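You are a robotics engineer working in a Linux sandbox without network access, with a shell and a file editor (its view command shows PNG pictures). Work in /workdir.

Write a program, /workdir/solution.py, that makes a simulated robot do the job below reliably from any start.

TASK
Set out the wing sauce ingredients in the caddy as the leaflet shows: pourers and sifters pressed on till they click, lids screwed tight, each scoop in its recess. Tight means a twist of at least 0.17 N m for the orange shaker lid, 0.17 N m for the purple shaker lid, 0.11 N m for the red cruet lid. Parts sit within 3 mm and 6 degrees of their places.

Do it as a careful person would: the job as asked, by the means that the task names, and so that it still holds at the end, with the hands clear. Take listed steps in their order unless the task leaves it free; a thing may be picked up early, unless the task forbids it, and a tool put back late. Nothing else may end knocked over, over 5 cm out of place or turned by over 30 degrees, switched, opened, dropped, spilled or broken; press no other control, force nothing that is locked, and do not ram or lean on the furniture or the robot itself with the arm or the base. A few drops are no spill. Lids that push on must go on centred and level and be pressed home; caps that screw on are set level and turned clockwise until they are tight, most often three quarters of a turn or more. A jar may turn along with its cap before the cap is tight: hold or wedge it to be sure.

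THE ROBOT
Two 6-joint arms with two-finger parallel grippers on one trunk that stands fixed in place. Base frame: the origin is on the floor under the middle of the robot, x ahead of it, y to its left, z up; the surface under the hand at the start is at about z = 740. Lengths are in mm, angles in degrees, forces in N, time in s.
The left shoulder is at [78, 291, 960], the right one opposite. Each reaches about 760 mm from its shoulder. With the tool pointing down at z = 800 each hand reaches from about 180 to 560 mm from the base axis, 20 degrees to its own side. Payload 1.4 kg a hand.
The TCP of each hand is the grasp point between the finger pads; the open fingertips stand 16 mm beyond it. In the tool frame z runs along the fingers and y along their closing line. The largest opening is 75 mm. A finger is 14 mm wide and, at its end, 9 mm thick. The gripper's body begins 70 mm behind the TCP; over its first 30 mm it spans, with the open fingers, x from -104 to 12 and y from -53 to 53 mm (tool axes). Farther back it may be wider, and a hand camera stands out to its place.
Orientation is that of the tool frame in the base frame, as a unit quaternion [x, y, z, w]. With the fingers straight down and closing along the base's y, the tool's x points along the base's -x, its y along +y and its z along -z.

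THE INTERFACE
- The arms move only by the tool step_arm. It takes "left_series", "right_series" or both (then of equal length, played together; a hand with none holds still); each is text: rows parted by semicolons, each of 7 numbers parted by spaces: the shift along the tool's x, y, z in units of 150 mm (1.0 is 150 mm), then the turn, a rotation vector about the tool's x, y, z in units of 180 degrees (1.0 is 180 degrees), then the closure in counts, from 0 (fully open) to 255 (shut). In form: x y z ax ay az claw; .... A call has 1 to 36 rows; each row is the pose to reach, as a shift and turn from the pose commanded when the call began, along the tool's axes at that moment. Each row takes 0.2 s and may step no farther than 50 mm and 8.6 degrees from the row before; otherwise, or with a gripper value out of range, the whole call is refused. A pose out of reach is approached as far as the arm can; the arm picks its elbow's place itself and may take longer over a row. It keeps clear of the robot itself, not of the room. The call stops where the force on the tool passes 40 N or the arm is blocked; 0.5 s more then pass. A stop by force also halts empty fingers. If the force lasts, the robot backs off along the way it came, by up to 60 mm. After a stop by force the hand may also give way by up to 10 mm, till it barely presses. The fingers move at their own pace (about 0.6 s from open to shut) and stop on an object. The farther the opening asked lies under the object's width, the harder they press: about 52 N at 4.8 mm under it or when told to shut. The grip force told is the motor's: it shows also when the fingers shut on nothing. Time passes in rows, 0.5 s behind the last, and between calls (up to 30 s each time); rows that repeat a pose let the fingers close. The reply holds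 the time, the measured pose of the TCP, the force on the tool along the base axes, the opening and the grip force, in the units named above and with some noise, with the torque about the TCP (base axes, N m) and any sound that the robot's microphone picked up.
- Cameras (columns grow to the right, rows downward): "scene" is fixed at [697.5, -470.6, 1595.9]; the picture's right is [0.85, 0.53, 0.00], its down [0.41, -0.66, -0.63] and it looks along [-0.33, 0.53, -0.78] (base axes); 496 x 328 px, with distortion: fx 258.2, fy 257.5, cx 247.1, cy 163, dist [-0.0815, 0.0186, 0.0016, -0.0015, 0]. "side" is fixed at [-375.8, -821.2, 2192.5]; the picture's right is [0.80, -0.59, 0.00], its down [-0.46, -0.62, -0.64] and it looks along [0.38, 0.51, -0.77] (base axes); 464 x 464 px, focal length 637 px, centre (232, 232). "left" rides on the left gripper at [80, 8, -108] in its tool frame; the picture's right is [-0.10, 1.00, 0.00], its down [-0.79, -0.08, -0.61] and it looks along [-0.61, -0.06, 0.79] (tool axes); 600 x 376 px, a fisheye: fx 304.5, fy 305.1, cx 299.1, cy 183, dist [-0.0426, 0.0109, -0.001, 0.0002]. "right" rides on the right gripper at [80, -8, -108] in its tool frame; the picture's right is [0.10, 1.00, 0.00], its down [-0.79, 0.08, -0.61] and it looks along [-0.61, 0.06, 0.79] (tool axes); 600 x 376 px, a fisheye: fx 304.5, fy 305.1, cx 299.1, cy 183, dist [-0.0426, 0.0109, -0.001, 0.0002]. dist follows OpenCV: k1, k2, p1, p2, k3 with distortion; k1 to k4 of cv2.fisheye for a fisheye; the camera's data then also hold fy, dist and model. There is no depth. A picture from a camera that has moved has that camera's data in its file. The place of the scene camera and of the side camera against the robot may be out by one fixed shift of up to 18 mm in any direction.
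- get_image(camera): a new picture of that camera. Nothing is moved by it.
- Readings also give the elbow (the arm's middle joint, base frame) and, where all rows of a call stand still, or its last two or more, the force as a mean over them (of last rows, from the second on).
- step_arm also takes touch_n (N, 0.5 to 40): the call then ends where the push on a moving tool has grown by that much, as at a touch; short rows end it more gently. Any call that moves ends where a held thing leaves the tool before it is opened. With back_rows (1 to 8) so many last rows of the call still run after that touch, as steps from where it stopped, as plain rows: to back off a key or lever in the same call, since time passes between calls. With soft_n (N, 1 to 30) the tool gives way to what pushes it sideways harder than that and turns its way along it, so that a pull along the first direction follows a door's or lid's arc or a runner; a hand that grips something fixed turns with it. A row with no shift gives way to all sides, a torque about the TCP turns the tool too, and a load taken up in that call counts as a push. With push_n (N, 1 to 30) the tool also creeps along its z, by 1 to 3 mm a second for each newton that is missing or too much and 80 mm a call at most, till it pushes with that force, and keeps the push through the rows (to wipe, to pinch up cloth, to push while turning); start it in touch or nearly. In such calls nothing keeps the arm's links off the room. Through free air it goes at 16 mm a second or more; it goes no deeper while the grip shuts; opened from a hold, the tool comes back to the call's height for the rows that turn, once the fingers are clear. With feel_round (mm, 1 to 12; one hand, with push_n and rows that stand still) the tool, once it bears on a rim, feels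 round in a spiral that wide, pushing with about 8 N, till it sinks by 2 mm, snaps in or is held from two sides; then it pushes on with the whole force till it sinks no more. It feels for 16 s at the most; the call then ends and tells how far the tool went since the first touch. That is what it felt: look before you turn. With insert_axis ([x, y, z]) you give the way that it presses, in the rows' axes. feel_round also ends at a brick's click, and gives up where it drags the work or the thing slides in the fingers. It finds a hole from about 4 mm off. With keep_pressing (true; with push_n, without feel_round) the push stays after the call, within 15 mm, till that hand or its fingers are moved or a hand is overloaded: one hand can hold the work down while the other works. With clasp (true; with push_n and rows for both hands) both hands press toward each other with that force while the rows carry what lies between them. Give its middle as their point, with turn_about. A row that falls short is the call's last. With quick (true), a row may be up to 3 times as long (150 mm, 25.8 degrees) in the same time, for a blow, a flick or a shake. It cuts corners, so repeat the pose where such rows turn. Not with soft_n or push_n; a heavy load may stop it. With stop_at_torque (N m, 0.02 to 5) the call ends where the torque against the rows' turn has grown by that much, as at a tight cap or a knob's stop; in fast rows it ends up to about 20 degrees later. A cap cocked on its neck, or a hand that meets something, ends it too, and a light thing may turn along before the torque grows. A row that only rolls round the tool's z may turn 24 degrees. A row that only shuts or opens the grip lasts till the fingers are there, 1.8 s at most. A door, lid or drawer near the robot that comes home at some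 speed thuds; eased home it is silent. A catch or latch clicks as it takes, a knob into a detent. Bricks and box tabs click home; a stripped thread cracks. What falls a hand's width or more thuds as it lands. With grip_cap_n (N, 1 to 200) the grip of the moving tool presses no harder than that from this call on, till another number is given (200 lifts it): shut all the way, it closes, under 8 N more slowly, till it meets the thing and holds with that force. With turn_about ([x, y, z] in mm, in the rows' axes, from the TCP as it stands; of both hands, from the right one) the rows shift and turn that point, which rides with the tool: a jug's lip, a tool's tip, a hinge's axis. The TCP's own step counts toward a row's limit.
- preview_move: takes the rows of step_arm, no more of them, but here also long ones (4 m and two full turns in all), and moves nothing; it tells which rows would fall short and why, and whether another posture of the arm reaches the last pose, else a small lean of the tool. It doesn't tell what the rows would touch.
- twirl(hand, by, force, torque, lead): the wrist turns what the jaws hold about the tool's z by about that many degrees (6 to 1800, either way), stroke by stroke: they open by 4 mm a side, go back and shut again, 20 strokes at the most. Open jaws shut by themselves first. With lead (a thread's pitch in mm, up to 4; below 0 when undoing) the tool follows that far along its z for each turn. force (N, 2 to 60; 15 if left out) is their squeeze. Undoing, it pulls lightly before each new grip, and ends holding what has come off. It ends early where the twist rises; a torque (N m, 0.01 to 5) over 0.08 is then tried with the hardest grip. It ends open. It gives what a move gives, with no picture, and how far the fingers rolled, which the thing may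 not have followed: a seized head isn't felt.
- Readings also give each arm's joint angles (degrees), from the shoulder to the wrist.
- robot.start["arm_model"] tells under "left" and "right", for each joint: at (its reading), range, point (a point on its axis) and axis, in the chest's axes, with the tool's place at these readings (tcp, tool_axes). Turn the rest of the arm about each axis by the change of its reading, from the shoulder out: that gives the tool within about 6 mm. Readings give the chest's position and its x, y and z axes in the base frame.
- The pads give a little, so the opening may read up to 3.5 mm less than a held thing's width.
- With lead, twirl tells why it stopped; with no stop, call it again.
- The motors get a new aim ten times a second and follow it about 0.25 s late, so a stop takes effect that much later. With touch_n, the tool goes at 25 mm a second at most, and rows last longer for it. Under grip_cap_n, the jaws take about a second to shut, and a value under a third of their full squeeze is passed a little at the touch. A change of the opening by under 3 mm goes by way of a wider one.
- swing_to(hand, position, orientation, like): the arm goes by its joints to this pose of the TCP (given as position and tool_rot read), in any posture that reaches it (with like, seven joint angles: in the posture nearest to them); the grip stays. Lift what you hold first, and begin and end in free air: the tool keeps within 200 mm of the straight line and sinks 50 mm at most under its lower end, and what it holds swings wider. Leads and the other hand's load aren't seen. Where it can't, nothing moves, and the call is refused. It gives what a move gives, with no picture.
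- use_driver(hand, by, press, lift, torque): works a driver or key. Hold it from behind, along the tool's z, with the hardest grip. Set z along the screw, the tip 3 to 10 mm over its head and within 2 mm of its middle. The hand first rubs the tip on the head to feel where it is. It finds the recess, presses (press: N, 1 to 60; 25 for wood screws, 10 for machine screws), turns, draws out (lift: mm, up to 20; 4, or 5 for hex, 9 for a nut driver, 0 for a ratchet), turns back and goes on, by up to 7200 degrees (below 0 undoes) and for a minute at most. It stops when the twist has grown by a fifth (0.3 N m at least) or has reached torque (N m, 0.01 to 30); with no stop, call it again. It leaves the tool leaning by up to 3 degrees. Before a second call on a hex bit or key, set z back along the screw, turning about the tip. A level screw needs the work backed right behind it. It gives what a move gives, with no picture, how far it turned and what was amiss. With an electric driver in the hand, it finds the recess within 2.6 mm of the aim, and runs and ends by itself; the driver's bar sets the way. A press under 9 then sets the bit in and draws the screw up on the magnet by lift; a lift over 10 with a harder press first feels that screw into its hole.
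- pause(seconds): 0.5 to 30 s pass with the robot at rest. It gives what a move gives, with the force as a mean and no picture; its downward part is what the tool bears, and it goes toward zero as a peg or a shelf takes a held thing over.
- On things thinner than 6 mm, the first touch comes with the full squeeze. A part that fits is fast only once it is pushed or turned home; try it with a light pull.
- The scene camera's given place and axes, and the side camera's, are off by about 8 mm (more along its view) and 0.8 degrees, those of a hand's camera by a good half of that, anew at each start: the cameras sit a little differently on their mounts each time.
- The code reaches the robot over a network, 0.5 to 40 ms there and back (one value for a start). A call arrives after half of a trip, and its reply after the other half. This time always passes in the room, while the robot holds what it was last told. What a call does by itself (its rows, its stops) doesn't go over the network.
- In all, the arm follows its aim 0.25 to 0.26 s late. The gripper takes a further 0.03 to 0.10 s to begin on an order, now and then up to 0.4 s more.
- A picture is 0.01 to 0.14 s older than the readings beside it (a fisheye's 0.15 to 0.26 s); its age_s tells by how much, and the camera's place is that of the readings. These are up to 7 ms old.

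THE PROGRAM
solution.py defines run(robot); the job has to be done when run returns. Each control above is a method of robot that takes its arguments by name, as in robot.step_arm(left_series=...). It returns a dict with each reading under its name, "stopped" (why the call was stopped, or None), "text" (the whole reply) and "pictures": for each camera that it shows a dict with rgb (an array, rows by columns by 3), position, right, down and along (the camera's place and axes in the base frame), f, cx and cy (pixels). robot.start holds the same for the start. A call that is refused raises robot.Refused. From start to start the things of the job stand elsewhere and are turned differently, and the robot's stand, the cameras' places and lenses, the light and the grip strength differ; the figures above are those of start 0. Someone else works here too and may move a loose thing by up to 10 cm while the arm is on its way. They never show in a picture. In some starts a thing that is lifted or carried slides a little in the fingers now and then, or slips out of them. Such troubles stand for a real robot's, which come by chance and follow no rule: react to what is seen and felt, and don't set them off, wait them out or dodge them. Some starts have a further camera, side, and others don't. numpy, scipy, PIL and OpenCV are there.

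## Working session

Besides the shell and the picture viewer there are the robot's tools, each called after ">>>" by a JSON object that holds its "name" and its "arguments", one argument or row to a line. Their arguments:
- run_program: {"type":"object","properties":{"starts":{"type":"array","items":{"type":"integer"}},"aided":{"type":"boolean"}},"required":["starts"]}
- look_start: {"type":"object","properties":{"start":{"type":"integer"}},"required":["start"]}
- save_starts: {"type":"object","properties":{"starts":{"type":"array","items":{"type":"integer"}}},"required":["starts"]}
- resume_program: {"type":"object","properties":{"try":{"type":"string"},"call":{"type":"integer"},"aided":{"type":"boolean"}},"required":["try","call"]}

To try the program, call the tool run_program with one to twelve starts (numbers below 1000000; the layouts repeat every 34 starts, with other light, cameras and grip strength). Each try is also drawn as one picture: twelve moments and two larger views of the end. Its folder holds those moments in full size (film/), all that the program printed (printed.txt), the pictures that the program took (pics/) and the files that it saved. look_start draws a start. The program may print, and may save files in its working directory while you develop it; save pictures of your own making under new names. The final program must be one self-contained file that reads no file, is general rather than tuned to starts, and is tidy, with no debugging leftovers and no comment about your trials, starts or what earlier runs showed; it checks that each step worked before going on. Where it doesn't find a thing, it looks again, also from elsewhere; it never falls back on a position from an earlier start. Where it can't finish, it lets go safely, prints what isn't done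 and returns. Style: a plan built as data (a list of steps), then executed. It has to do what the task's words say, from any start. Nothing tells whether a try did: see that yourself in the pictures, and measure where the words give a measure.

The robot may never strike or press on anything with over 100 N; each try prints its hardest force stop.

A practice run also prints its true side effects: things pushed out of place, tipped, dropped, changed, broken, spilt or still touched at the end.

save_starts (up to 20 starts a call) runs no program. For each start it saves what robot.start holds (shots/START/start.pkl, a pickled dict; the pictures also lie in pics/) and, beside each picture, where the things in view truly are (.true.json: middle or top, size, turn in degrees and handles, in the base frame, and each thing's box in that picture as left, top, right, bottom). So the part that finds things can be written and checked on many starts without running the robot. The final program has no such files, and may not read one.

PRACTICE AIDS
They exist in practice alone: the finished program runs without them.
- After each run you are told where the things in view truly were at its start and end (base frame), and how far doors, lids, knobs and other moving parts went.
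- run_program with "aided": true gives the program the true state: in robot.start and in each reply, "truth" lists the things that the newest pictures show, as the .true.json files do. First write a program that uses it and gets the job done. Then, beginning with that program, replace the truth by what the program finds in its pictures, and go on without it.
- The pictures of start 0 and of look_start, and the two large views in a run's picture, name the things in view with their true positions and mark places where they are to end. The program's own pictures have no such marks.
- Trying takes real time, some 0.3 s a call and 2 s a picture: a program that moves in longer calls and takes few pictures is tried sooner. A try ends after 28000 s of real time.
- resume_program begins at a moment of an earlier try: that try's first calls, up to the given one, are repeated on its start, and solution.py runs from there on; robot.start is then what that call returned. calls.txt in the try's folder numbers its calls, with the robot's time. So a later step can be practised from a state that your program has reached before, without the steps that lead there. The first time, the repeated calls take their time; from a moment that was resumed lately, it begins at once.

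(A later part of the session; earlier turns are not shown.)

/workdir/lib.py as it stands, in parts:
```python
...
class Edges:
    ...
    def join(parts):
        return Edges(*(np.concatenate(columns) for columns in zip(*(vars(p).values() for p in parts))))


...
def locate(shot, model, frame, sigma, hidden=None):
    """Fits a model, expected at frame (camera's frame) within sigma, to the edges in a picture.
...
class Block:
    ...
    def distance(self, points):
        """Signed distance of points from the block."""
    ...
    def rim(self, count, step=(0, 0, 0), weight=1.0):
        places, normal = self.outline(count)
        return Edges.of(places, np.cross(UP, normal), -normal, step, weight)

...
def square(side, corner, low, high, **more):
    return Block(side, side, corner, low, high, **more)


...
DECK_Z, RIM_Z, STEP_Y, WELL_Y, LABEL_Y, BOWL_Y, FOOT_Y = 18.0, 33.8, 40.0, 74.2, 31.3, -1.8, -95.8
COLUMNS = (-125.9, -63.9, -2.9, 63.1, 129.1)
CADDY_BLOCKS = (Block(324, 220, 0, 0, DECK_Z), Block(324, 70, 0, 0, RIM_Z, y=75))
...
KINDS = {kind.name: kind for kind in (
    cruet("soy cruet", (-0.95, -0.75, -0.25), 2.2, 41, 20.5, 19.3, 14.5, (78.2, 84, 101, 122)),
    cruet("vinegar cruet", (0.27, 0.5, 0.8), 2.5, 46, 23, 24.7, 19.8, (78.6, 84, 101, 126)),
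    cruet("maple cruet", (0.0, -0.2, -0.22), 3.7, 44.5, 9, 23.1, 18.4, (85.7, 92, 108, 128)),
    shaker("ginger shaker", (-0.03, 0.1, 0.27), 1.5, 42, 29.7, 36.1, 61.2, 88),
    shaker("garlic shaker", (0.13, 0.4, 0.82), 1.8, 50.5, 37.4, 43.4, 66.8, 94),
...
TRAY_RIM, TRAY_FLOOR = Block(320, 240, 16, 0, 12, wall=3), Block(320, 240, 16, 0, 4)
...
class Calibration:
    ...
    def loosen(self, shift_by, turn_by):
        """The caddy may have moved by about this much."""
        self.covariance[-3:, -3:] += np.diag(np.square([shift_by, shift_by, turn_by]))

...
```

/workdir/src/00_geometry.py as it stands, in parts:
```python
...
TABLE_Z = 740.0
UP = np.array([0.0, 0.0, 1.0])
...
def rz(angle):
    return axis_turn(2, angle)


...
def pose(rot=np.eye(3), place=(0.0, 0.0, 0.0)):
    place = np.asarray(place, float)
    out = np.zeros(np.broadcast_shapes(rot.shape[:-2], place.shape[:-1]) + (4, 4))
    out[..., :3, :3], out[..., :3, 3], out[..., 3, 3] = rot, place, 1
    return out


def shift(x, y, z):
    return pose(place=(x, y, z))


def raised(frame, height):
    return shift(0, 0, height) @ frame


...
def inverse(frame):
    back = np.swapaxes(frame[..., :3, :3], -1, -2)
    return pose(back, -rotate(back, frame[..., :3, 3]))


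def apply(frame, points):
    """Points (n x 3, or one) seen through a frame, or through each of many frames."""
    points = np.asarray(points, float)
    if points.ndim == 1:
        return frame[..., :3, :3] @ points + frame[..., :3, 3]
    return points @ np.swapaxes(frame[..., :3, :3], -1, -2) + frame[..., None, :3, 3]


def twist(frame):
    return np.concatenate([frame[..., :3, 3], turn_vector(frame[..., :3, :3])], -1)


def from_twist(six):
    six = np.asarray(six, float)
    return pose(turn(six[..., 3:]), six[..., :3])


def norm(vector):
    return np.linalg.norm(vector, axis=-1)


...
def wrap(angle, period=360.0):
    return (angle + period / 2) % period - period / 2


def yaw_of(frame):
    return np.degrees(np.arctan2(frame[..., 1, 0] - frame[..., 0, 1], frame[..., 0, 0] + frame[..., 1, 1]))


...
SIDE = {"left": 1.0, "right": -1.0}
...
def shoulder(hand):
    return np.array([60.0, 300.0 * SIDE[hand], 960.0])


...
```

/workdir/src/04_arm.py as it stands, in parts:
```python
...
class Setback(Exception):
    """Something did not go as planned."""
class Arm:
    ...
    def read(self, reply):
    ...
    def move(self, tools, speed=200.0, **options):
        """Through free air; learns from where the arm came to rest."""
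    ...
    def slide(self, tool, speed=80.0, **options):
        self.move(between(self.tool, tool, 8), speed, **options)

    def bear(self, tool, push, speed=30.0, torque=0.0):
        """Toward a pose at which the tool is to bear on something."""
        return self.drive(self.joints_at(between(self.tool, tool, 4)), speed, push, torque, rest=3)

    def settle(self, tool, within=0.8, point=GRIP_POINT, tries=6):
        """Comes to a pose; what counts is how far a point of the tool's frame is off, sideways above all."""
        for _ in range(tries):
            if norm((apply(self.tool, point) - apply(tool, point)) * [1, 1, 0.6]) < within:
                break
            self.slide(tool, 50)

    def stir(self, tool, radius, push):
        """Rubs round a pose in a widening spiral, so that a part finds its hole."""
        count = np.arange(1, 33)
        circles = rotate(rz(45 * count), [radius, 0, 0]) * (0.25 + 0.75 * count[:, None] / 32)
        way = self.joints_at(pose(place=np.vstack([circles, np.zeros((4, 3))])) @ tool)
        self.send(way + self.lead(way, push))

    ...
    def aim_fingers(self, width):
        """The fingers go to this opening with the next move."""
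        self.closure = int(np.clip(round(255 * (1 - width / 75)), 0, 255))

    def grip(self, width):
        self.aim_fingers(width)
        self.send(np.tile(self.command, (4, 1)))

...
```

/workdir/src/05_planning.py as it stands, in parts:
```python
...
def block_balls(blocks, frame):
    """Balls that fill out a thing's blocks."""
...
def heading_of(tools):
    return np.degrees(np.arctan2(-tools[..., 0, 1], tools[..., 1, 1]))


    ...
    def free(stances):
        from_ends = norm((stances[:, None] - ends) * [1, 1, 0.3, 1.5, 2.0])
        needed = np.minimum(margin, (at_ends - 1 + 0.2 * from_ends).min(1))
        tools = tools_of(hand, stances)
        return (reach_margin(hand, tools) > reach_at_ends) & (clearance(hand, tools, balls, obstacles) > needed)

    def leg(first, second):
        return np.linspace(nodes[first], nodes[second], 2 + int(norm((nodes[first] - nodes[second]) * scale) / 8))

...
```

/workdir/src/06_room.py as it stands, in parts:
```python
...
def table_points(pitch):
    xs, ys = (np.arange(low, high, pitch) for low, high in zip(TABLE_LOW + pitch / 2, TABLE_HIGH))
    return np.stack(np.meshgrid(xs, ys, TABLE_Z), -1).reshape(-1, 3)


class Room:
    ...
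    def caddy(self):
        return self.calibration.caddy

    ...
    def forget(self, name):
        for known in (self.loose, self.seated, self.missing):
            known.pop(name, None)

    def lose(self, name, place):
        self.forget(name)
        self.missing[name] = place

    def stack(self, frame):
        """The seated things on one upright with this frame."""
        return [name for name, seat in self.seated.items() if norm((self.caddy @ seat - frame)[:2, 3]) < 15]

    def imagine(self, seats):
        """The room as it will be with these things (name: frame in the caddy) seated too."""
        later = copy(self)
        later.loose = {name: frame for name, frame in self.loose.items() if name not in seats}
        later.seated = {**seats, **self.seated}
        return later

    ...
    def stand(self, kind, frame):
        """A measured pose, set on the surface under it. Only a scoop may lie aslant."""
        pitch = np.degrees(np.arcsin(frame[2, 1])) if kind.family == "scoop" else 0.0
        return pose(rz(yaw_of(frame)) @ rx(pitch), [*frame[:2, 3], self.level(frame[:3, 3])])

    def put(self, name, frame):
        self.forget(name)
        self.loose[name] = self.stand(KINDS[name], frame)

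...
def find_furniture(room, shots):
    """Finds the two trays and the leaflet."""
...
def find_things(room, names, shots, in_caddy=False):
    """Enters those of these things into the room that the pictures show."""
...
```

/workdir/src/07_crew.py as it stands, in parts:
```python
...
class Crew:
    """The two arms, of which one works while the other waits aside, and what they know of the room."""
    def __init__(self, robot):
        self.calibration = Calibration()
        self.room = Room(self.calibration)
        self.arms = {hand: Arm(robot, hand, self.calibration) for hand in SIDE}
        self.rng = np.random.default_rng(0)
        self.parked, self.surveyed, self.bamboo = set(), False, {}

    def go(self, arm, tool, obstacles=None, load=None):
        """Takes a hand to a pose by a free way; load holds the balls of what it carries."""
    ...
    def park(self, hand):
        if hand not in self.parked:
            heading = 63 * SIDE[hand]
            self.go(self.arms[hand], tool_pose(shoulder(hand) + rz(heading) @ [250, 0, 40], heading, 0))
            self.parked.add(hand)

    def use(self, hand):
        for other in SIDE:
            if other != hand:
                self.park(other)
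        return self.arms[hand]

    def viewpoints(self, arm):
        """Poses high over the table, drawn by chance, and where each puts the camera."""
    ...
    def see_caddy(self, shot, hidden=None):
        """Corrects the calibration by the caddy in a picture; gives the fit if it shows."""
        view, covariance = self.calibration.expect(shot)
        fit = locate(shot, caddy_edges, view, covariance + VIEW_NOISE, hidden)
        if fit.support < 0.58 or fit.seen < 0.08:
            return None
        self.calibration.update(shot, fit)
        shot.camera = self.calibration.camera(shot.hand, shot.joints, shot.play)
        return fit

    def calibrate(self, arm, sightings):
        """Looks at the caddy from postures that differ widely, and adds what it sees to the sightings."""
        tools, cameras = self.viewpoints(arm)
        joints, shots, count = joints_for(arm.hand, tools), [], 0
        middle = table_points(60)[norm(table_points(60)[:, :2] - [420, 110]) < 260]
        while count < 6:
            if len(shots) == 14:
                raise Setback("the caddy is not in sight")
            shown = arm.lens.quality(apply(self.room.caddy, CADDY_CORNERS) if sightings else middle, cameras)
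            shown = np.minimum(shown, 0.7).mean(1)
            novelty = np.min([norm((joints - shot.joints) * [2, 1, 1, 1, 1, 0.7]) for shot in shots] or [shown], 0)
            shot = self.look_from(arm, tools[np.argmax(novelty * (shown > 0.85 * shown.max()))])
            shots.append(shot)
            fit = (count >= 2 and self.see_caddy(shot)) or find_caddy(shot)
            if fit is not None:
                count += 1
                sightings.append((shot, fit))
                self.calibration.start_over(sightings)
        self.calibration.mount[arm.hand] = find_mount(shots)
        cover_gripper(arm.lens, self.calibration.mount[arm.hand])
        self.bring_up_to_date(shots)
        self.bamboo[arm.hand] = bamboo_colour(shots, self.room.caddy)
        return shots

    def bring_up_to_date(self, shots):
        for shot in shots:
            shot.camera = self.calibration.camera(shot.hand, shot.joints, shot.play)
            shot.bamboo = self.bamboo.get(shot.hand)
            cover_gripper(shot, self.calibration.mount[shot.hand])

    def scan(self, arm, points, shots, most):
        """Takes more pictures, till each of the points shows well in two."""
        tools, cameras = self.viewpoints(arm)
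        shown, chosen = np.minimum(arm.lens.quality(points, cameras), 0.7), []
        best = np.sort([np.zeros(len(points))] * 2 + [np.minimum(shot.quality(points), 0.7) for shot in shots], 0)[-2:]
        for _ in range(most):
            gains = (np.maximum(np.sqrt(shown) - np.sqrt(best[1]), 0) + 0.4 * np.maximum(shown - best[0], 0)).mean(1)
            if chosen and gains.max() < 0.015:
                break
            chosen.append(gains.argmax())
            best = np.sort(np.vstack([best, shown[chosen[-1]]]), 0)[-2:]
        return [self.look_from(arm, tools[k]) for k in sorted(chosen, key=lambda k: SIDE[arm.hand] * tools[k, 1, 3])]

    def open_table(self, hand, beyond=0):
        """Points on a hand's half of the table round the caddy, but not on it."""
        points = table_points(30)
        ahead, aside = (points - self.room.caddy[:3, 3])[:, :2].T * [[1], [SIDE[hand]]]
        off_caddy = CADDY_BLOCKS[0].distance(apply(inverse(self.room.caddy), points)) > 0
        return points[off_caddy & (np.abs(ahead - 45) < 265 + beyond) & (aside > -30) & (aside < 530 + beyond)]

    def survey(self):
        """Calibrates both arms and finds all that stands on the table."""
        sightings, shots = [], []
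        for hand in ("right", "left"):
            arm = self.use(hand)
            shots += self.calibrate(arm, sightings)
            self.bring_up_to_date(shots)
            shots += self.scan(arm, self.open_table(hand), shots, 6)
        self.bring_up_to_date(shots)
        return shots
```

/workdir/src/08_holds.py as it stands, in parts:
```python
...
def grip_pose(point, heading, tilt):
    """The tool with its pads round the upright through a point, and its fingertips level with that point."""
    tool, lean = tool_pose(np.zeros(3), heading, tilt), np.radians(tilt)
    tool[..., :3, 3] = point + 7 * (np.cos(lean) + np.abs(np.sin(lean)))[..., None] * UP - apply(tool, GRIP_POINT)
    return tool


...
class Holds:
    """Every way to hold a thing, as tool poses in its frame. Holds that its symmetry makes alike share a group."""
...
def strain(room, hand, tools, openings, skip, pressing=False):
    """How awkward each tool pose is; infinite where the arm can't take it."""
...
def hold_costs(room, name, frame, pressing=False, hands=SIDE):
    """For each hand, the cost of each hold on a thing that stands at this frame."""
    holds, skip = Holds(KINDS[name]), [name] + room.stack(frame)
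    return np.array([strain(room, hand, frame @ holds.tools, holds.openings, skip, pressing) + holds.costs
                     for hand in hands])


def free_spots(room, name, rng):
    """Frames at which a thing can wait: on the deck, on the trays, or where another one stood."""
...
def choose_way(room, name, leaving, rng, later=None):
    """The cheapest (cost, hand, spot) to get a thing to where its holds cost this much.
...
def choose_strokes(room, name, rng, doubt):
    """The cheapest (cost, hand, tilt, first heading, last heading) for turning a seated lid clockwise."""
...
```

```bash
cd /workdir; python3 - <<'E'
p='src/07_crew.py'; s=open(p).read()
s=s.replace('''        self.parked, self.surveyed, self.bamboo = set(), False, {}
''','''        self.parked, self.surveyed, self.bamboo = set(), False, {}
        self.arm, self.held, self.doubt = self.arms["right"], None, 0.0
''')
s=s.replace('''                self.park(other)
        return self.arms[hand]
''','''                self.park(other)
        self.arm = self.arms[hand]
        return self.arm
''')
s=s.replace("if fit.support < 0.58 or fit.seen < 0.08:","if fit.support < 0.56 or fit.seen < 0.08 or fit.surprise > 5:")
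s=s.replace('''        self.bring_up_to_date(shots)
        return shots
''','''        self.bring_up_to_date(shots)
        find_furniture(self.room, shots)
        find_things(self.room, list(KINDS), shots)
        for hand in ("left", "right") * 2:
            missing = [name for name in KINDS if name not in self.room.loose]
            if missing or len(self.room.trays) < 2 or self.room.leaflet is None:
                more = self.scan(self.use(hand), self.open_table(hand, 100), [], 5)
                shots = shots[-20:] + more
                self.bring_up_to_date(shots)
                if len(self.room.trays) < 2 or self.room.leaflet is None:
                    find_furniture(self.room, shots)
                find_things(self.room, missing, more)
        self.surveyed = True

    def search(self, name):
        """Looks for a thing anew: round where it was last seen, then all over the table."""
        last, points = self.room.missing.get(name), table_points(25)
        hands = sorted(SIDE, key=lambda hand: 0 if last is None else norm(shoulder(hand) - last))
        tours = [] if last is None else [(hands[0], points[norm((points - last)[:, :2]) < far], 3) for far in (130, 250)]
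        for hand, area, most in tours + [(hand, self.open_table(hand, 100), 6) for hand in hands]:
            shots = self.scan(self.use(hand), area, [], most)
            self.bring_up_to_date(shots)
            find_things(self.room, [name], shots, in_caddy=True)
            if name in self.room.loose:
                return
        raise Setback("it is nowhere in sight")

    def cover(self, shot, name=""):
        """What hides the thing of this name in a picture; without a name, what hides the caddy."""
        more = [(self.room.caddy, block) for block in CADDY_BLOCKS if name]
        if self.held is not None and self.held.kind.name != name:
            more += [(self.arm.tool @ self.held.frame, block) for block in self.held.kind.solids]
        return self.room.cover(shot, [name], more)

    def look(self, need_caddy=False):
        """A picture by the hand at work, with the calibration corrected by the caddy in it."""
        shot = self.arm.look()
        if self.see_caddy(shot, self.cover(shot)) is None and need_caddy:
            self.calibration.loosen(6, 2)
            if self.see_caddy(shot, self.cover(shot)) is None:
                raise Setback("the caddy does not show where it should be")
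        return shot

    def see(self, shot, track, base, doubt=None):
        return track.see(shot, base, self.cover(shot, track.kind.name), doubt)


class Track:
    """A thing's pose in some frame of reference, refined picture by picture.

    A doubt holds four deviations: sideways, upward, in lean and in yaw.
    """

    def __init__(self, name, frame, doubt):
        self.kind, self.frame = KINDS[name], frame
        self.covariance = self.spread(doubt)

    def spread(self, doubt):
        sideways, upward, lean, yaw = doubt
        return np.diag(np.square([sideways, sideways, upward, lean, lean, yaw if self.kind.period else 0.01]))

    def see(self, shot, base, hidden, doubt=None):
        """Tells whether the picture shows the thing. With a doubt, it may have moved by that much."""
        view = inverse(shot.camera) @ base @ self.frame
        prior, slack = self.covariance + self.spread((0.3, 0.3, 0.1, 0.2)), self.spread((0.6, 0.6, 0.1, 0.5))
        fit = locate(shot, self.kind.edges, view, prior + slack, hidden)
        if doubt is not None:
            wide = self.spread(doubt)
            other = locate(shot, self.kind.edges, view, prior + wide, hidden)
            other = locate(shot, self.kind.edges, other.frame, 0.1 * wide + slack, hidden)
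            if other.support > fit.support + 0.08:
                fit, prior = other, prior + wide
        self.shown, self.support = fit.seen, fit.support
        if fit.support < 0.48 or fit.seen < 0.2:
            return False
        ray = np.r_[inverse(fit.frame)[:3, 3], 0, 0, 0]
        noise = np.linalg.inv(fit.information / 2 + np.eye(6) / 400) + 0.008 ** 2 * np.outer(ray, ray)
        gain = prior @ np.linalg.inv(prior + noise)
        self.frame = self.frame @ from_twist(gain @ twist(inverse(view) @ fit.frame))
        self.covariance = prior - gain @ prior
        self.covariance = (self.covariance + self.covariance.T) / 2
        return True
''')
open(p,'w').write(s)
E
cat > src/09_handling.py <<'E'
# ---------------------------------------------------------------------------- handling

SLIDE = (4, 4, 4, 4)


def review(crew, name):
    """Finds a thing again from close by, and what stands round it; gives its track."""
    room, shot, before = crew.room, crew.look(), crew.room.frames()[name]
    lean = 2.5 if KINDS[name].family == "scoop" else 0.3
    track = Track(name, before, (3.5, 2.5, lean, 3))
    if not crew.see(shot, track, pose(), (8, 4, lean, 8)):
        room.lose(name, before[:3, 3])
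        raise Setback("it is not where it was")
    offset = (track.frame - before)[:3, 3] * [1, 1, 0]
    for other, frame in list(room.loose.items()):
        if other != name and norm((frame - before)[:3, 3]) < 170:
            neighbour = Track(other, shift(*offset / 2) @ frame, (3.5, 1, 0.3, 2))
            if crew.see(shot, neighbour, raised(pose(), track.frame[2, 3] - before[2, 3])) and neighbour.shown > 0.5:
                room.put(other, neighbour.frame)
    for index, tray in enumerate(room.trays):
        if TRAY_RIM.distance(apply(inverse(tray), before[:3, 3])) < 120:
            expected = inverse(shot.camera) @ shift(*offset[:2] / 2, track.frame[2, 3] - before[2, 3]) @ tray
            fit = locate(shot, tray_edges, expected, np.array([3.5, 3.5, 1, 0.2, 0.2, 0.7]), room.cover(shot))
            if fit.support > 0.6 and fit.seen > 0.1:
                room.trays[index] = pose(rz(yaw_of(shot.camera @ fit.frame)), [*apply(shot.camera, fit.frame[:3, 3])[:2], TABLE_Z])
    if name in room.loose:
        room.put(name, track.frame)
    return track


def close_on(crew, track, tool_at, rise, width):
    """Lowers the open hand from over a thing, looks once more and grips it; tool_at gives the pose for its frame."""
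    arm = crew.arm
    arm.settle(raised(tool_at(track.frame), rise - 14), 1.6, tries=3)
    arm.slide(raised(tool_at(track.frame), 5), 60)
    if not crew.see(arm.look(), track, pose(), (3, 2, 1, 3)) and track.shown > 0.3:
        crew.room.lose(track.kind.name, track.frame[:3, 3])
        raise Setback("it is no longer under the hand")
    tool = tool_at(track.frame)
    arm.settle(raised(tool, 4), 1.2, tries=3)
    for _ in range(2):
        if arm.tool[2, 3] > tool[2, 3] + 1.2:
            arm.bear(tool, 0)
    if arm.tool[2, 3] > tool[2, 3] + 3.5:
        raise Setback("a finger stands on something")
    arm.grip(0)
    if not -5 < arm.opening - width < 2.5:
        raise Setback("the grip missed")


def take(crew, name, hand, leaving):
    """Lifts a thing by a hold that suits the place it goes to, where its holds cost this much."""
    room, holds, arm, chosen = crew.room, Holds(KINDS[name]), crew.use(hand), None
    whim = crew.rng.uniform(0, crew.doubt, len(holds.tools))
    for _ in range(3):
        frame = room.frames()[name]
        costs = holds.leg(hold_costs(room, name, frame, hands=[hand])[0], leaving) + whim
        if not np.isfinite(costs.min()):
            raise Setback("no hold is free")
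        if chosen is not None and costs[chosen] < costs.min() + 0.5:
            break
        chosen = costs.argmin()
        arm.aim_fingers(holds.openings[chosen])
        crew.go(arm, raised(frame @ holds.tools[chosen], holds.rises[chosen]))
        track = review(crew, name)

    def tool_at(seen):
        level = room.stand(track.kind, seen)
        level[:3, 3] += apply(seen, holds.points[chosen]) - apply(level, holds.points[chosen])
        return level @ holds.tools[chosen]
    close_on(crew, track, tool_at, holds.rises[chosen], holds.widths[chosen])
    track.frame = inverse(arm.tool) @ track.frame
    track.frame[1, 3] -= apply(track.frame, holds.points[chosen])[1]
    track.covariance += track.spread((0.5, 0.3, 0.3, 2))
    crew.see(arm.look(), track, arm.tool, (2, 2, 2, 4))
    track.width, track.opening, track.rise = arm.opening, holds.openings[chosen], holds.rises[chosen]
    track.origin, crew.held, arm.weight = room.frames()[name], track, track.kind.weight
    if name in room.loose:
        room.vacated.append(track.origin[:3, 3])
    room.forget(name)
    arm.slide(raised(arm.tool, 35), 70)
    check_hold(crew)


def check_hold(crew):
    if abs(crew.arm.opening - crew.held.width) > 4:
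        raise Setback("it slipped out of the fingers")


class Placing:
    """Sets the held thing on a seat (caddy's frame), into which it sinks by entry from the rim."""

    def __init__(self, crew, seat, entry=0.0, host=""):
        self.crew, self.arm, self.held, self.room = crew, crew.arm, crew.held, crew.room
        self.entry, self.host = entry, host
        seats = seat @ pose(rz(np.arange(0, 360, self.held.kind.period or 5)))
        costs = strain(self.room, self.arm.hand, self.room.caddy @ seats @ inverse(self.held.frame), self.held.opening,
                       self.room.stack(self.room.caddy @ seat), bool(host))
        self.seat = seats[np.argmin(costs + crew.rng.uniform(0, crew.doubt, len(costs)))]
        self.possible = np.isfinite(costs.min())

    def tool(self, height):
        return raised(self.room.caddy @ self.seat, height) @ inverse(self.held.frame)

    @property
    def offset(self):
        """The held thing's twist from its seat."""
        return twist(inverse(self.room.caddy @ self.seat) @ self.arm.tool @ self.held.frame)

    def look(self, host=None):
        check_hold(self.crew)
        shot = self.crew.look(need_caddy=self.entry > 0 and host is not None)
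        self.crew.see(shot, self.held, self.arm.tool, SLIDE)
        if host and self.crew.see(shot, host, self.room.caddy):
            self.seat = shift(*(host.frame[:2, 3] - self.seat[:2, 3]), 0) @ self.seat

    def approach(self):
        host = self.host and Track(self.host, self.room.seated[self.host], (0.6, 0.1, 0.1, 1))
        self.crew.go(self.arm, self.tool(self.entry + 35), load=block_balls(self.held.kind.solids, self.held.frame))
        self.look(host)
        self.arm.slide(self.tool(self.entry + 10), 60)
        self.look(host)
        if self.entry:
            self.arm.settle(self.tool(self.entry + 4), 0.7, self.held.frame[:3, 3])

    def descend(self):
        """Goes down till the thing bears on something; gives its height over the seat."""
        aim = self.offset[2]
        while self.offset[2] - aim < 3.6 and aim > -14:
            aim = max(aim - 5, self.offset[2] - 6)
            self.arm.bear(self.tool(aim), 0)
            check_hold(self.crew)
        return self.offset[2]

    def sink(self):
        """Down to the seat; where the thing stops on the rim, it is rubbed round to find the way in."""
        for radius in (4, 6, None):
            height = self.descend()
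            if height < max(0.4 * self.entry, 2.5) or "snap" in self.arm.heard:
                return
            if radius:
                self.arm.stir(self.tool(height - 2), radius, 2.0)
        if height > self.entry - 2:
            raise Setback("it does not go in")

    def press(self):
        height, strength = self.offset[2], self.arm.strength()
        for push in np.minimum([4, 7, 9, 11, 13, 15, 17, 20], strength):
            if "snap" in self.arm.heard or not self.arm.bear(self.tool(min(height, 1) - 1), push):
                break
        self.arm.bear(self.tool(min(height, 0)), 0)
        if "snap" not in self.arm.heard:
            raise Setback("it does not click")

    def let_go(self):
        """Opens the hand and lifts it clear; gives where the thing is in the caddy's frame."""
        arm, held = self.arm, self.held
        arm.weight = 0.0
        arm.bear(self.tool(self.offset[2] - 0.5), 0)
        frame = inverse(self.room.caddy) @ arm.tool @ held.frame
        arm.grip(held.opening)
        self.crew.held = None
        return frame

    def withdraw(self):
        self.arm.slide(raised(self.arm.tool, self.held.rise), 70)


def set_down(crew, spot):
    """Sets the held thing down on a flat spot."""
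    placing = Placing(crew, inverse(crew.room.caddy) @ spot)
    if not placing.possible:
        raise Setback("the hand can't set it down")
    placing.approach()
    if placing.descend() > 9:
        raise Setback("something is in the way")
    crew.room.put(placing.held.kind.name, crew.room.caddy @ placing.let_go())
    placing.withdraw()


def move_on(crew, name, leaving, later=None):
    """Takes a thing up, or one leg nearer to where its holds cost this much; tells whether it is still held."""
    if name not in crew.room.frames():
        crew.search(name)
    cost, hand, spot = choose_way(crew.room, name, leaving, crew.rng, later)
    if not np.isfinite(cost):
        raise Setback("no hand can bring it there")
    costs = leaving if spot is None else hold_costs(crew.room, name, spot)
    take(crew, name, hand, costs[list(SIDE).index(hand)])
    if spot is not None:
        set_down(crew, spot)
    return spot is None


def bring(crew, step):
    """Fetches the step's thing and lowers it to its seat; gives the placing, with the thing still held."""
    room = crew.room
    for _ in range(4):
        seat = step.seat(room.seated)
        if crew.held is not None or move_on(crew, step.name, hold_costs(room, step.name, room.caddy @ seat, bool(step.host))):
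            placing = Placing(crew, seat, step.entry, step.host)
            if placing.possible:
                placing.approach()
                crew.arm.heard = ""
                placing.sink()
                return placing
            set_down(crew, crew.held.origin)
    raise Setback("it does not get to its seat")


def leave(crew, step, placing):
    """Lets go of a thing on its seat and looks at how it sits."""
    frame = placing.let_go()
    crew.room.seated[step.name] = seat = placing.seat
    placing.withdraw()
    track = Track(step.name, pose(rz(yaw_of(frame)), [*seat[:3, 3]]), (1, 0.5, 0.3, 2))
    seen = crew.see(crew.look(), track, crew.room.caddy, (3, 4, 3, 3))
    miss = twist(inverse(seat) @ track.frame)
    if seen and norm(miss[:3]) < 3.5:
        crew.room.seated[step.name] = pose(rz(yaw_of(track.frame)), [*track.frame[:2, 3], seat[2, 3]])
    return seen, miss


def set_in(crew, step):
    """A bottle into its well, or a scoop into its recess."""
    placing = bring(crew, step)
    seen, miss = leave(crew, step, placing)
    if seen and (norm(miss[:3]) > 3.5 or norm(miss[3:]) > 6):
        crew.room.seated[step.name] = placing.seat @ from_twist(miss)
        raise Setback("it does not sit right")


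def press_on(crew, step):
    """A pourer or a sifter onto its bottle, till it clicks."""
    placing = bring(crew, step)
    placing.press()
    leave(crew, step, placing)


def screw_on(crew, step):
    """A lid onto its bottle, and tight."""
    if crew.held is not None or step.name not in crew.room.seated:
        leave(crew, step, bring(crew, step))
    tighten(crew, step)


def tighten(crew, step):
    """Turns a lid stroke by stroke about its upright till the twist is well over the one asked for."""
    room, (point, width, _) = crew.room, KINDS[step.name].grips[0]
    _, hand, tilt, first, last = choose_strokes(room, step.name, crew.rng, crew.doubt)
    arm, rise = crew.use(hand), KINDS[step.name].top - point[2] + 25
    arm.aim_fingers(width + 11)
    crew.go(arm, raised(grip_pose(apply(room.frames()[step.name], point), first, tilt), rise))
    track = review(crew, step.name)
    close_on(crew, track, lambda frame: grip_pose(apply(frame, point), first, tilt), rise, width)
    axis, turned = apply(track.frame, point), 0.0

    def tool(heading):
        return grip_pose(axis - UP * min(turned / 120, 4), heading, tilt)
    while turned < 1100:
        heading, twists = first, [0.0]
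        while heading > last and np.mean(twists[-2:]) < 2.2 * step.twist and twists[-1] < 3 * step.twist:
            stride = min(8 if max(twists[-2:]) < 0.085 else 2, heading - last)
            heading, turned = heading - stride, turned + stride
            if not arm.bear(tool(heading), 2, 60):
                raise Setback(arm.stop)
            twists.append(arm.moment[2])
        heading = heading_of(arm.tool)
        if twists[-1] > 2.2 * step.twist:
            break
        arm.bear(tool(heading), 0)
        arm.grip(width + 11)
        arm.move(tool(np.linspace(heading, heading + wrap(first - heading), 25)[1:]), 150)
        arm.settle(tool(first), 1.3, tries=3)
        arm.grip(0)
        if not -5 < arm.opening - width < 2.5:
            raise Setback("the grip missed")
    else:
        raise Setback("it does not get tight")
    arm.bear(tool(heading), 0)
    arm.bear(tool(heading_of(arm.tool) + 4.5), 0)
    arm.grip(width + 11)
    arm.slide(raised(arm.tool, rise), 70)


def recover(crew):
    """After a setback: sees whether the hand still holds its thing, and lifts it clear."""
    arm = crew.arm
    if crew.held is not None and abs(arm.opening - crew.held.width) > 4:
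        crew.room.lose(crew.held.kind.name, apply(arm.tool, crew.held.frame[:3, 3]))
        crew.held, arm.weight = None, 0.0
    if crew.held is None and arm.closure == 255:
        arm.grip(arm.opening + 11)
    for height in (40, 20):
        try:
            return arm.slide(raised(arm.tool, height), 60)
        except Setback:
            continue
E
cat > src/10_plan.py <<'E'
# ---------------------------------------------------------------------------- the plan


@dataclass(frozen=True)
class Step:
    """Seats a thing at a place in its host's frame (the caddy's, without a host).

    Stages keep the leaflet's order; within one, the order is free. entry is the way from the rim
    down to the seat, twist the least that a lid has to be tightened with, in N m.
    """
    stage: int
    action: object
    name: str
    place: tuple
    entry: float
    host: str = ""
    twist: float = 0.0

    def seat(self, seated):
        return (seated[self.host] if self.host else pose()) @ shift(*self.place)


PLAN = [
    Step(1, set_in, "soy cruet", (COLUMNS[0], WELL_Y, 10), 23.8),
    Step(1, set_in, "vinegar cruet", (COLUMNS[1], WELL_Y, 10), 23.8),
    Step(1, set_in, "ginger shaker", (COLUMNS[2], WELL_Y, 10), 23.8),
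    Step(1, set_in, "garlic shaker", (COLUMNS[3], WELL_Y, 10), 23.8),
    Step(1, set_in, "maple cruet", (COLUMNS[4], WELL_Y, 10), 23.8),
    Step(2, press_on, "blue pourer", (0, 0, 111.5), 10.5, "soy cruet"),
    Step(2, press_on, "beige pourer", (0, 0, 115.5), 10.5, "vinegar cruet"),
    Step(3, press_on, "yellow sifter", (0, 0, 82.7), 5.3, "ginger shaker"),
    Step(3, press_on, "white sifter", (0, 0, 88.7), 5.3, "garlic shaker"),
    Step(4, screw_on, "red cruet lid", (0, 0, 118.5), 9.5, "maple cruet", 0.11),
    Step(4, screw_on, "purple shaker lid", (0, 0, -4.1), 12.4, "white sifter", 0.17),
    Step(4, screw_on, "orange shaker lid", (0, 0, -4.1), 12.4, "yellow sifter", 0.17),
    Step(5, set_in, "half tablespoon scoop", (COLUMNS[1], BOWL_Y, 12), 6),
    Step(5, set_in, "half teaspoon scoop", (COLUMNS[2], BOWL_Y, 12), 6),
    Step(5, set_in, "teaspoon scoop", (COLUMNS[3], BOWL_Y, 12), 6),
    Step(5, set_in, "tablespoon scoop", (COLUMNS[4], BOWL_Y, 12), 6),
]


def seats_of(steps):
    """Where these steps' things end, in the caddy's frame."""
    seats = {}
    for step in PLAN:
        seats[step.name] = step.seat(seats)
    return {step.name: seats[step.name] for step in steps}


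def effort(room, step):
    """What it takes to grip a step's thing where it is, and to hold it at its seat."""
    frames = (room.frames().get(step.name), room.caddy @ seats_of(PLAN)[step.name])
    return np.array([12.0 if frame is None else min(hold_costs(room, step.name, frame).min(), 12) for frame in frames])


def most_urgent(room, steps):
    """The step that would suffer most, or gain least, by waiting for the others."""
    def regret(step):
        later = room.imagine(seats_of([other for other in steps if other is not step]))
        return (effort(later, step) - effort(room, step)).sum()
    return max(steps, key=regret) if len(steps) > 1 else steps[0]


def bring_forward(crew, step):
    """Moves a thing to where it can wait, if the things of earlier stages would shut it in."""
    room = crew.room
    later = room.imagine(seats_of([other for other in PLAN if other.stage < step.stage]))
    if crew.held is not None:
        set_down(crew, crew.held.origin)
    if step.name in room.loose and effort(later, step)[0] > effort(room, step)[0] + DETOUR:
        move_on(crew, step.name, hold_costs(later, step.name, room.caddy @ seats_of(PLAN)[step.name]), later)


def persist(crew, action, step, tries):
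    """Tries an action till it works, each time with less trust in its first choice; tells whether it did."""
    for attempt in range(tries):
        crew.doubt = 0.4 * attempt
        try:
            action(crew, step)
            return True
        except Setback as setback:
            print(f"{step.name}: {setback}")
            recover(crew)
    put_away(crew)
    return False


def put_away(crew):
    """Sets down whatever is held, where it came from or on any free spot."""
    if crew.held is not None:
        for spot in [crew.held.origin] + free_spots(crew.room, crew.held.kind.name, crew.rng):
            try:
                return crew.held is None or set_down(crew, spot)
            except Setback:
                recover(crew)


def work(crew, left):
    """Carries out the steps in left, and takes those that are done off that list."""
    for stage in sorted({step.stage for step in left}):
        done = {step.name for step in PLAN if step not in left}
        steps = [step for step in left if step.stage == stage and (not step.host or step.host in done)]
        while steps:
            step = most_urgent(crew.room, steps)
            steps.remove(step)
            if persist(crew, step.action, step, 6):
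                left.remove(step)


def run(robot):
    crew, left = Crew(robot), list(PLAN)
    try:
        crew.survey()
        for step in PLAN:
            if step.stage > 1:
                persist(crew, bring_forward, step, 3)
        work(crew, left)
        work(crew, left)
        for hand in SIDE:
            crew.park(hand)
    except (Setback, robot.Refused) as trouble:
        print(f"Stopping: {trouble}")
        put_away(crew)
    print("Not done: " + ", ".join(step.name for step in left) if left else "The caddy is set out.")
E
cat /tmp/det.txt
```

```text
soy       vinegar   maple     ginger    garlic    blue      beige     yellow    white     red       orange    purple    1/2tsp    tsp       1/2tbsp   tbsp
start 0 9s 61s trays 2 leaf [616. 121.  -0.]
72/ 0( 3) 71/ 0( 3) 70/ 0( 6) 66/ 0( 5) 66/ 0( 7) 67/ 0( 2) 72/ 0( 1) 77/ 0( 2) 80/ 0( 2) 73/ 0( 0) 86/ 0( 2) 84/ 0( 2) 69/52( 2) 60/60( 2) 68/53( 4) 58/42( 4) 
start 4 9s 59s trays 2 leaf [672. 234.  -3.]
70/ 0( 0) 69/ 0( 1) 69/ 0( 8) 61/ 0( 2) 62/ 0( 4) 69/ 0( 1) 67/ 0( 3) 84/ 0( 2) 78/ 0( 2) 75/ 0( 0) 86/ 0( 0) 79/ 0( 0) 72/58( 1) 66/57( 3) 63/56( 1) 68/49( 1) 
start 32 14s 82s trays 2 leaf [729. 187.  -3.]
66/ 0( 7) 67/ 0( 1) 57/17( 4) 60/ 0( 3) 63/ 0( 7) 69/ 0( 7) 72/ 0( 5) 84/ 0( 4) 87/ 0( 3) 69/ 0( 0) 92/ 0( 2) 84/ 0( 3) 72/60( 5) 65/63( 3) 65/56( 4) 75/51( 4) 
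start 1 13s 62s trays 2 leaf [685.  69.   1.]
68/ 0( 3) 67/ 0( 1) 71/ 0( 3) 62/ 0( 2) 59/ 0( 3) 74/ 0( 1) 77/ 0( 0) 86/ 0( 1) 86/ 0( 1) 82/ 0( 0) 84/ 0( 1) 86/ 0( 1) 65/65( 1) 67/63( 2) 66/56( 1) 72/45( 2) 
```

```bash
cd /workdir && wc -l src/* dev/*.py && cat /tmp/det.txt | tail -40
```

```text
   191 src/00_geometry.py
   257 src/01_vision.py
   141 src/02_shapes.py
   111 src/02t_things.py
   150 src/03_calibration.py
   185 src/04_arm.py
   112 src/05_planning.py
   244 src/06_room.py
   204 src/07_crew.py
   126 src/08_holds.py
   298 src/09_handling.py
   125 src/10_plan.py
   113 dev/base.py
    26 dev/bundle.py
    68 dev/caddyfit.py
    34 dev/colours.py
    42 dev/d.py
    30 dev/det.py
    33 dev/errfit.py
    36 dev/errfit2.py
    48 dev/fingers.py
    12 dev/rec.py
    50 dev/sfm.py
    25 dev/sfm2.py
    56 dev/shapefit.py
    19 dev/t1.py
    23 dev/t2.py
    23 dev/x1.py
     7 dev/x10.py
    27 dev/x2.py
    19 dev/x3.py
    26 dev/x4.py
     7 dev/x5.py
     6 dev/x6.py
     6 dev/x7.py
    32 dev/x8.py
    10 dev/x9.py
    30 dev/x_common.py
   106 dev/x_common_old.py
  3058 total
soy       vinegar   maple     ginger    garlic    blue      beige     yellow    white     red       orange    purple    1/2tsp    tsp       1/2tbsp   tbsp
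start 0 9s 61s trays 2 leaf [616. 121.  -0.]
72/ 0( 3) 71/ 0( 3) 70/ 0( 6) 66/ 0( 5) 66/ 0( 7) 67/ 0( 2) 72/ 0( 1) 77/ 0( 2) 80/ 0( 2) 73/ 0( 0) 86/ 0( 2) 84/ 0( 2) 69/52( 2) 60/60( 2) 68/53( 4) 58/42( 4) 
start 4 9s 59s trays 2 leaf [672. 234.  -3.]
70/ 0( 0) 69/ 0( 1) 69/ 0( 8) 61/ 0( 2) 62/ 0( 4) 69/ 0( 1) 67/ 0( 3) 84/ 0( 2) 78/ 0( 2) 75/ 0( 0) 86/ 0( 0) 79/ 0( 0) 72/58( 1) 66/57( 3) 63/56( 1) 68/49( 1) 
start 32 14s 82s trays 2 leaf [729. 187.  -3.]
66/ 0( 7) 67/ 0( 1) 57/17( 4) 60/ 0( 3) 63/ 0( 7) 69/ 0( 7) 72/ 0( 5) 84/ 0( 4) 87/ 0( 3) 69/ 0( 0) 92/ 0( 2) 84/ 0( 3) 72/60( 5) 65/63( 3) 65/56( 4) 75/51( 4) 
start 1 13s 62s trays 2 leaf [685.  69.   1.]
68/ 0( 3) 67/ 0( 1) 71/ 0( 3) 62/ 0( 2) 59/ 0( 3) 74/ 0( 1) 77/ 0( 0) 86/ 0( 1) 86/ 0( 1) 82/ 0( 0) 84/ 0( 1) 86/ 0( 1) 65/65( 1) 67/63( 2) 66/56( 1) 72/45( 2) 
```

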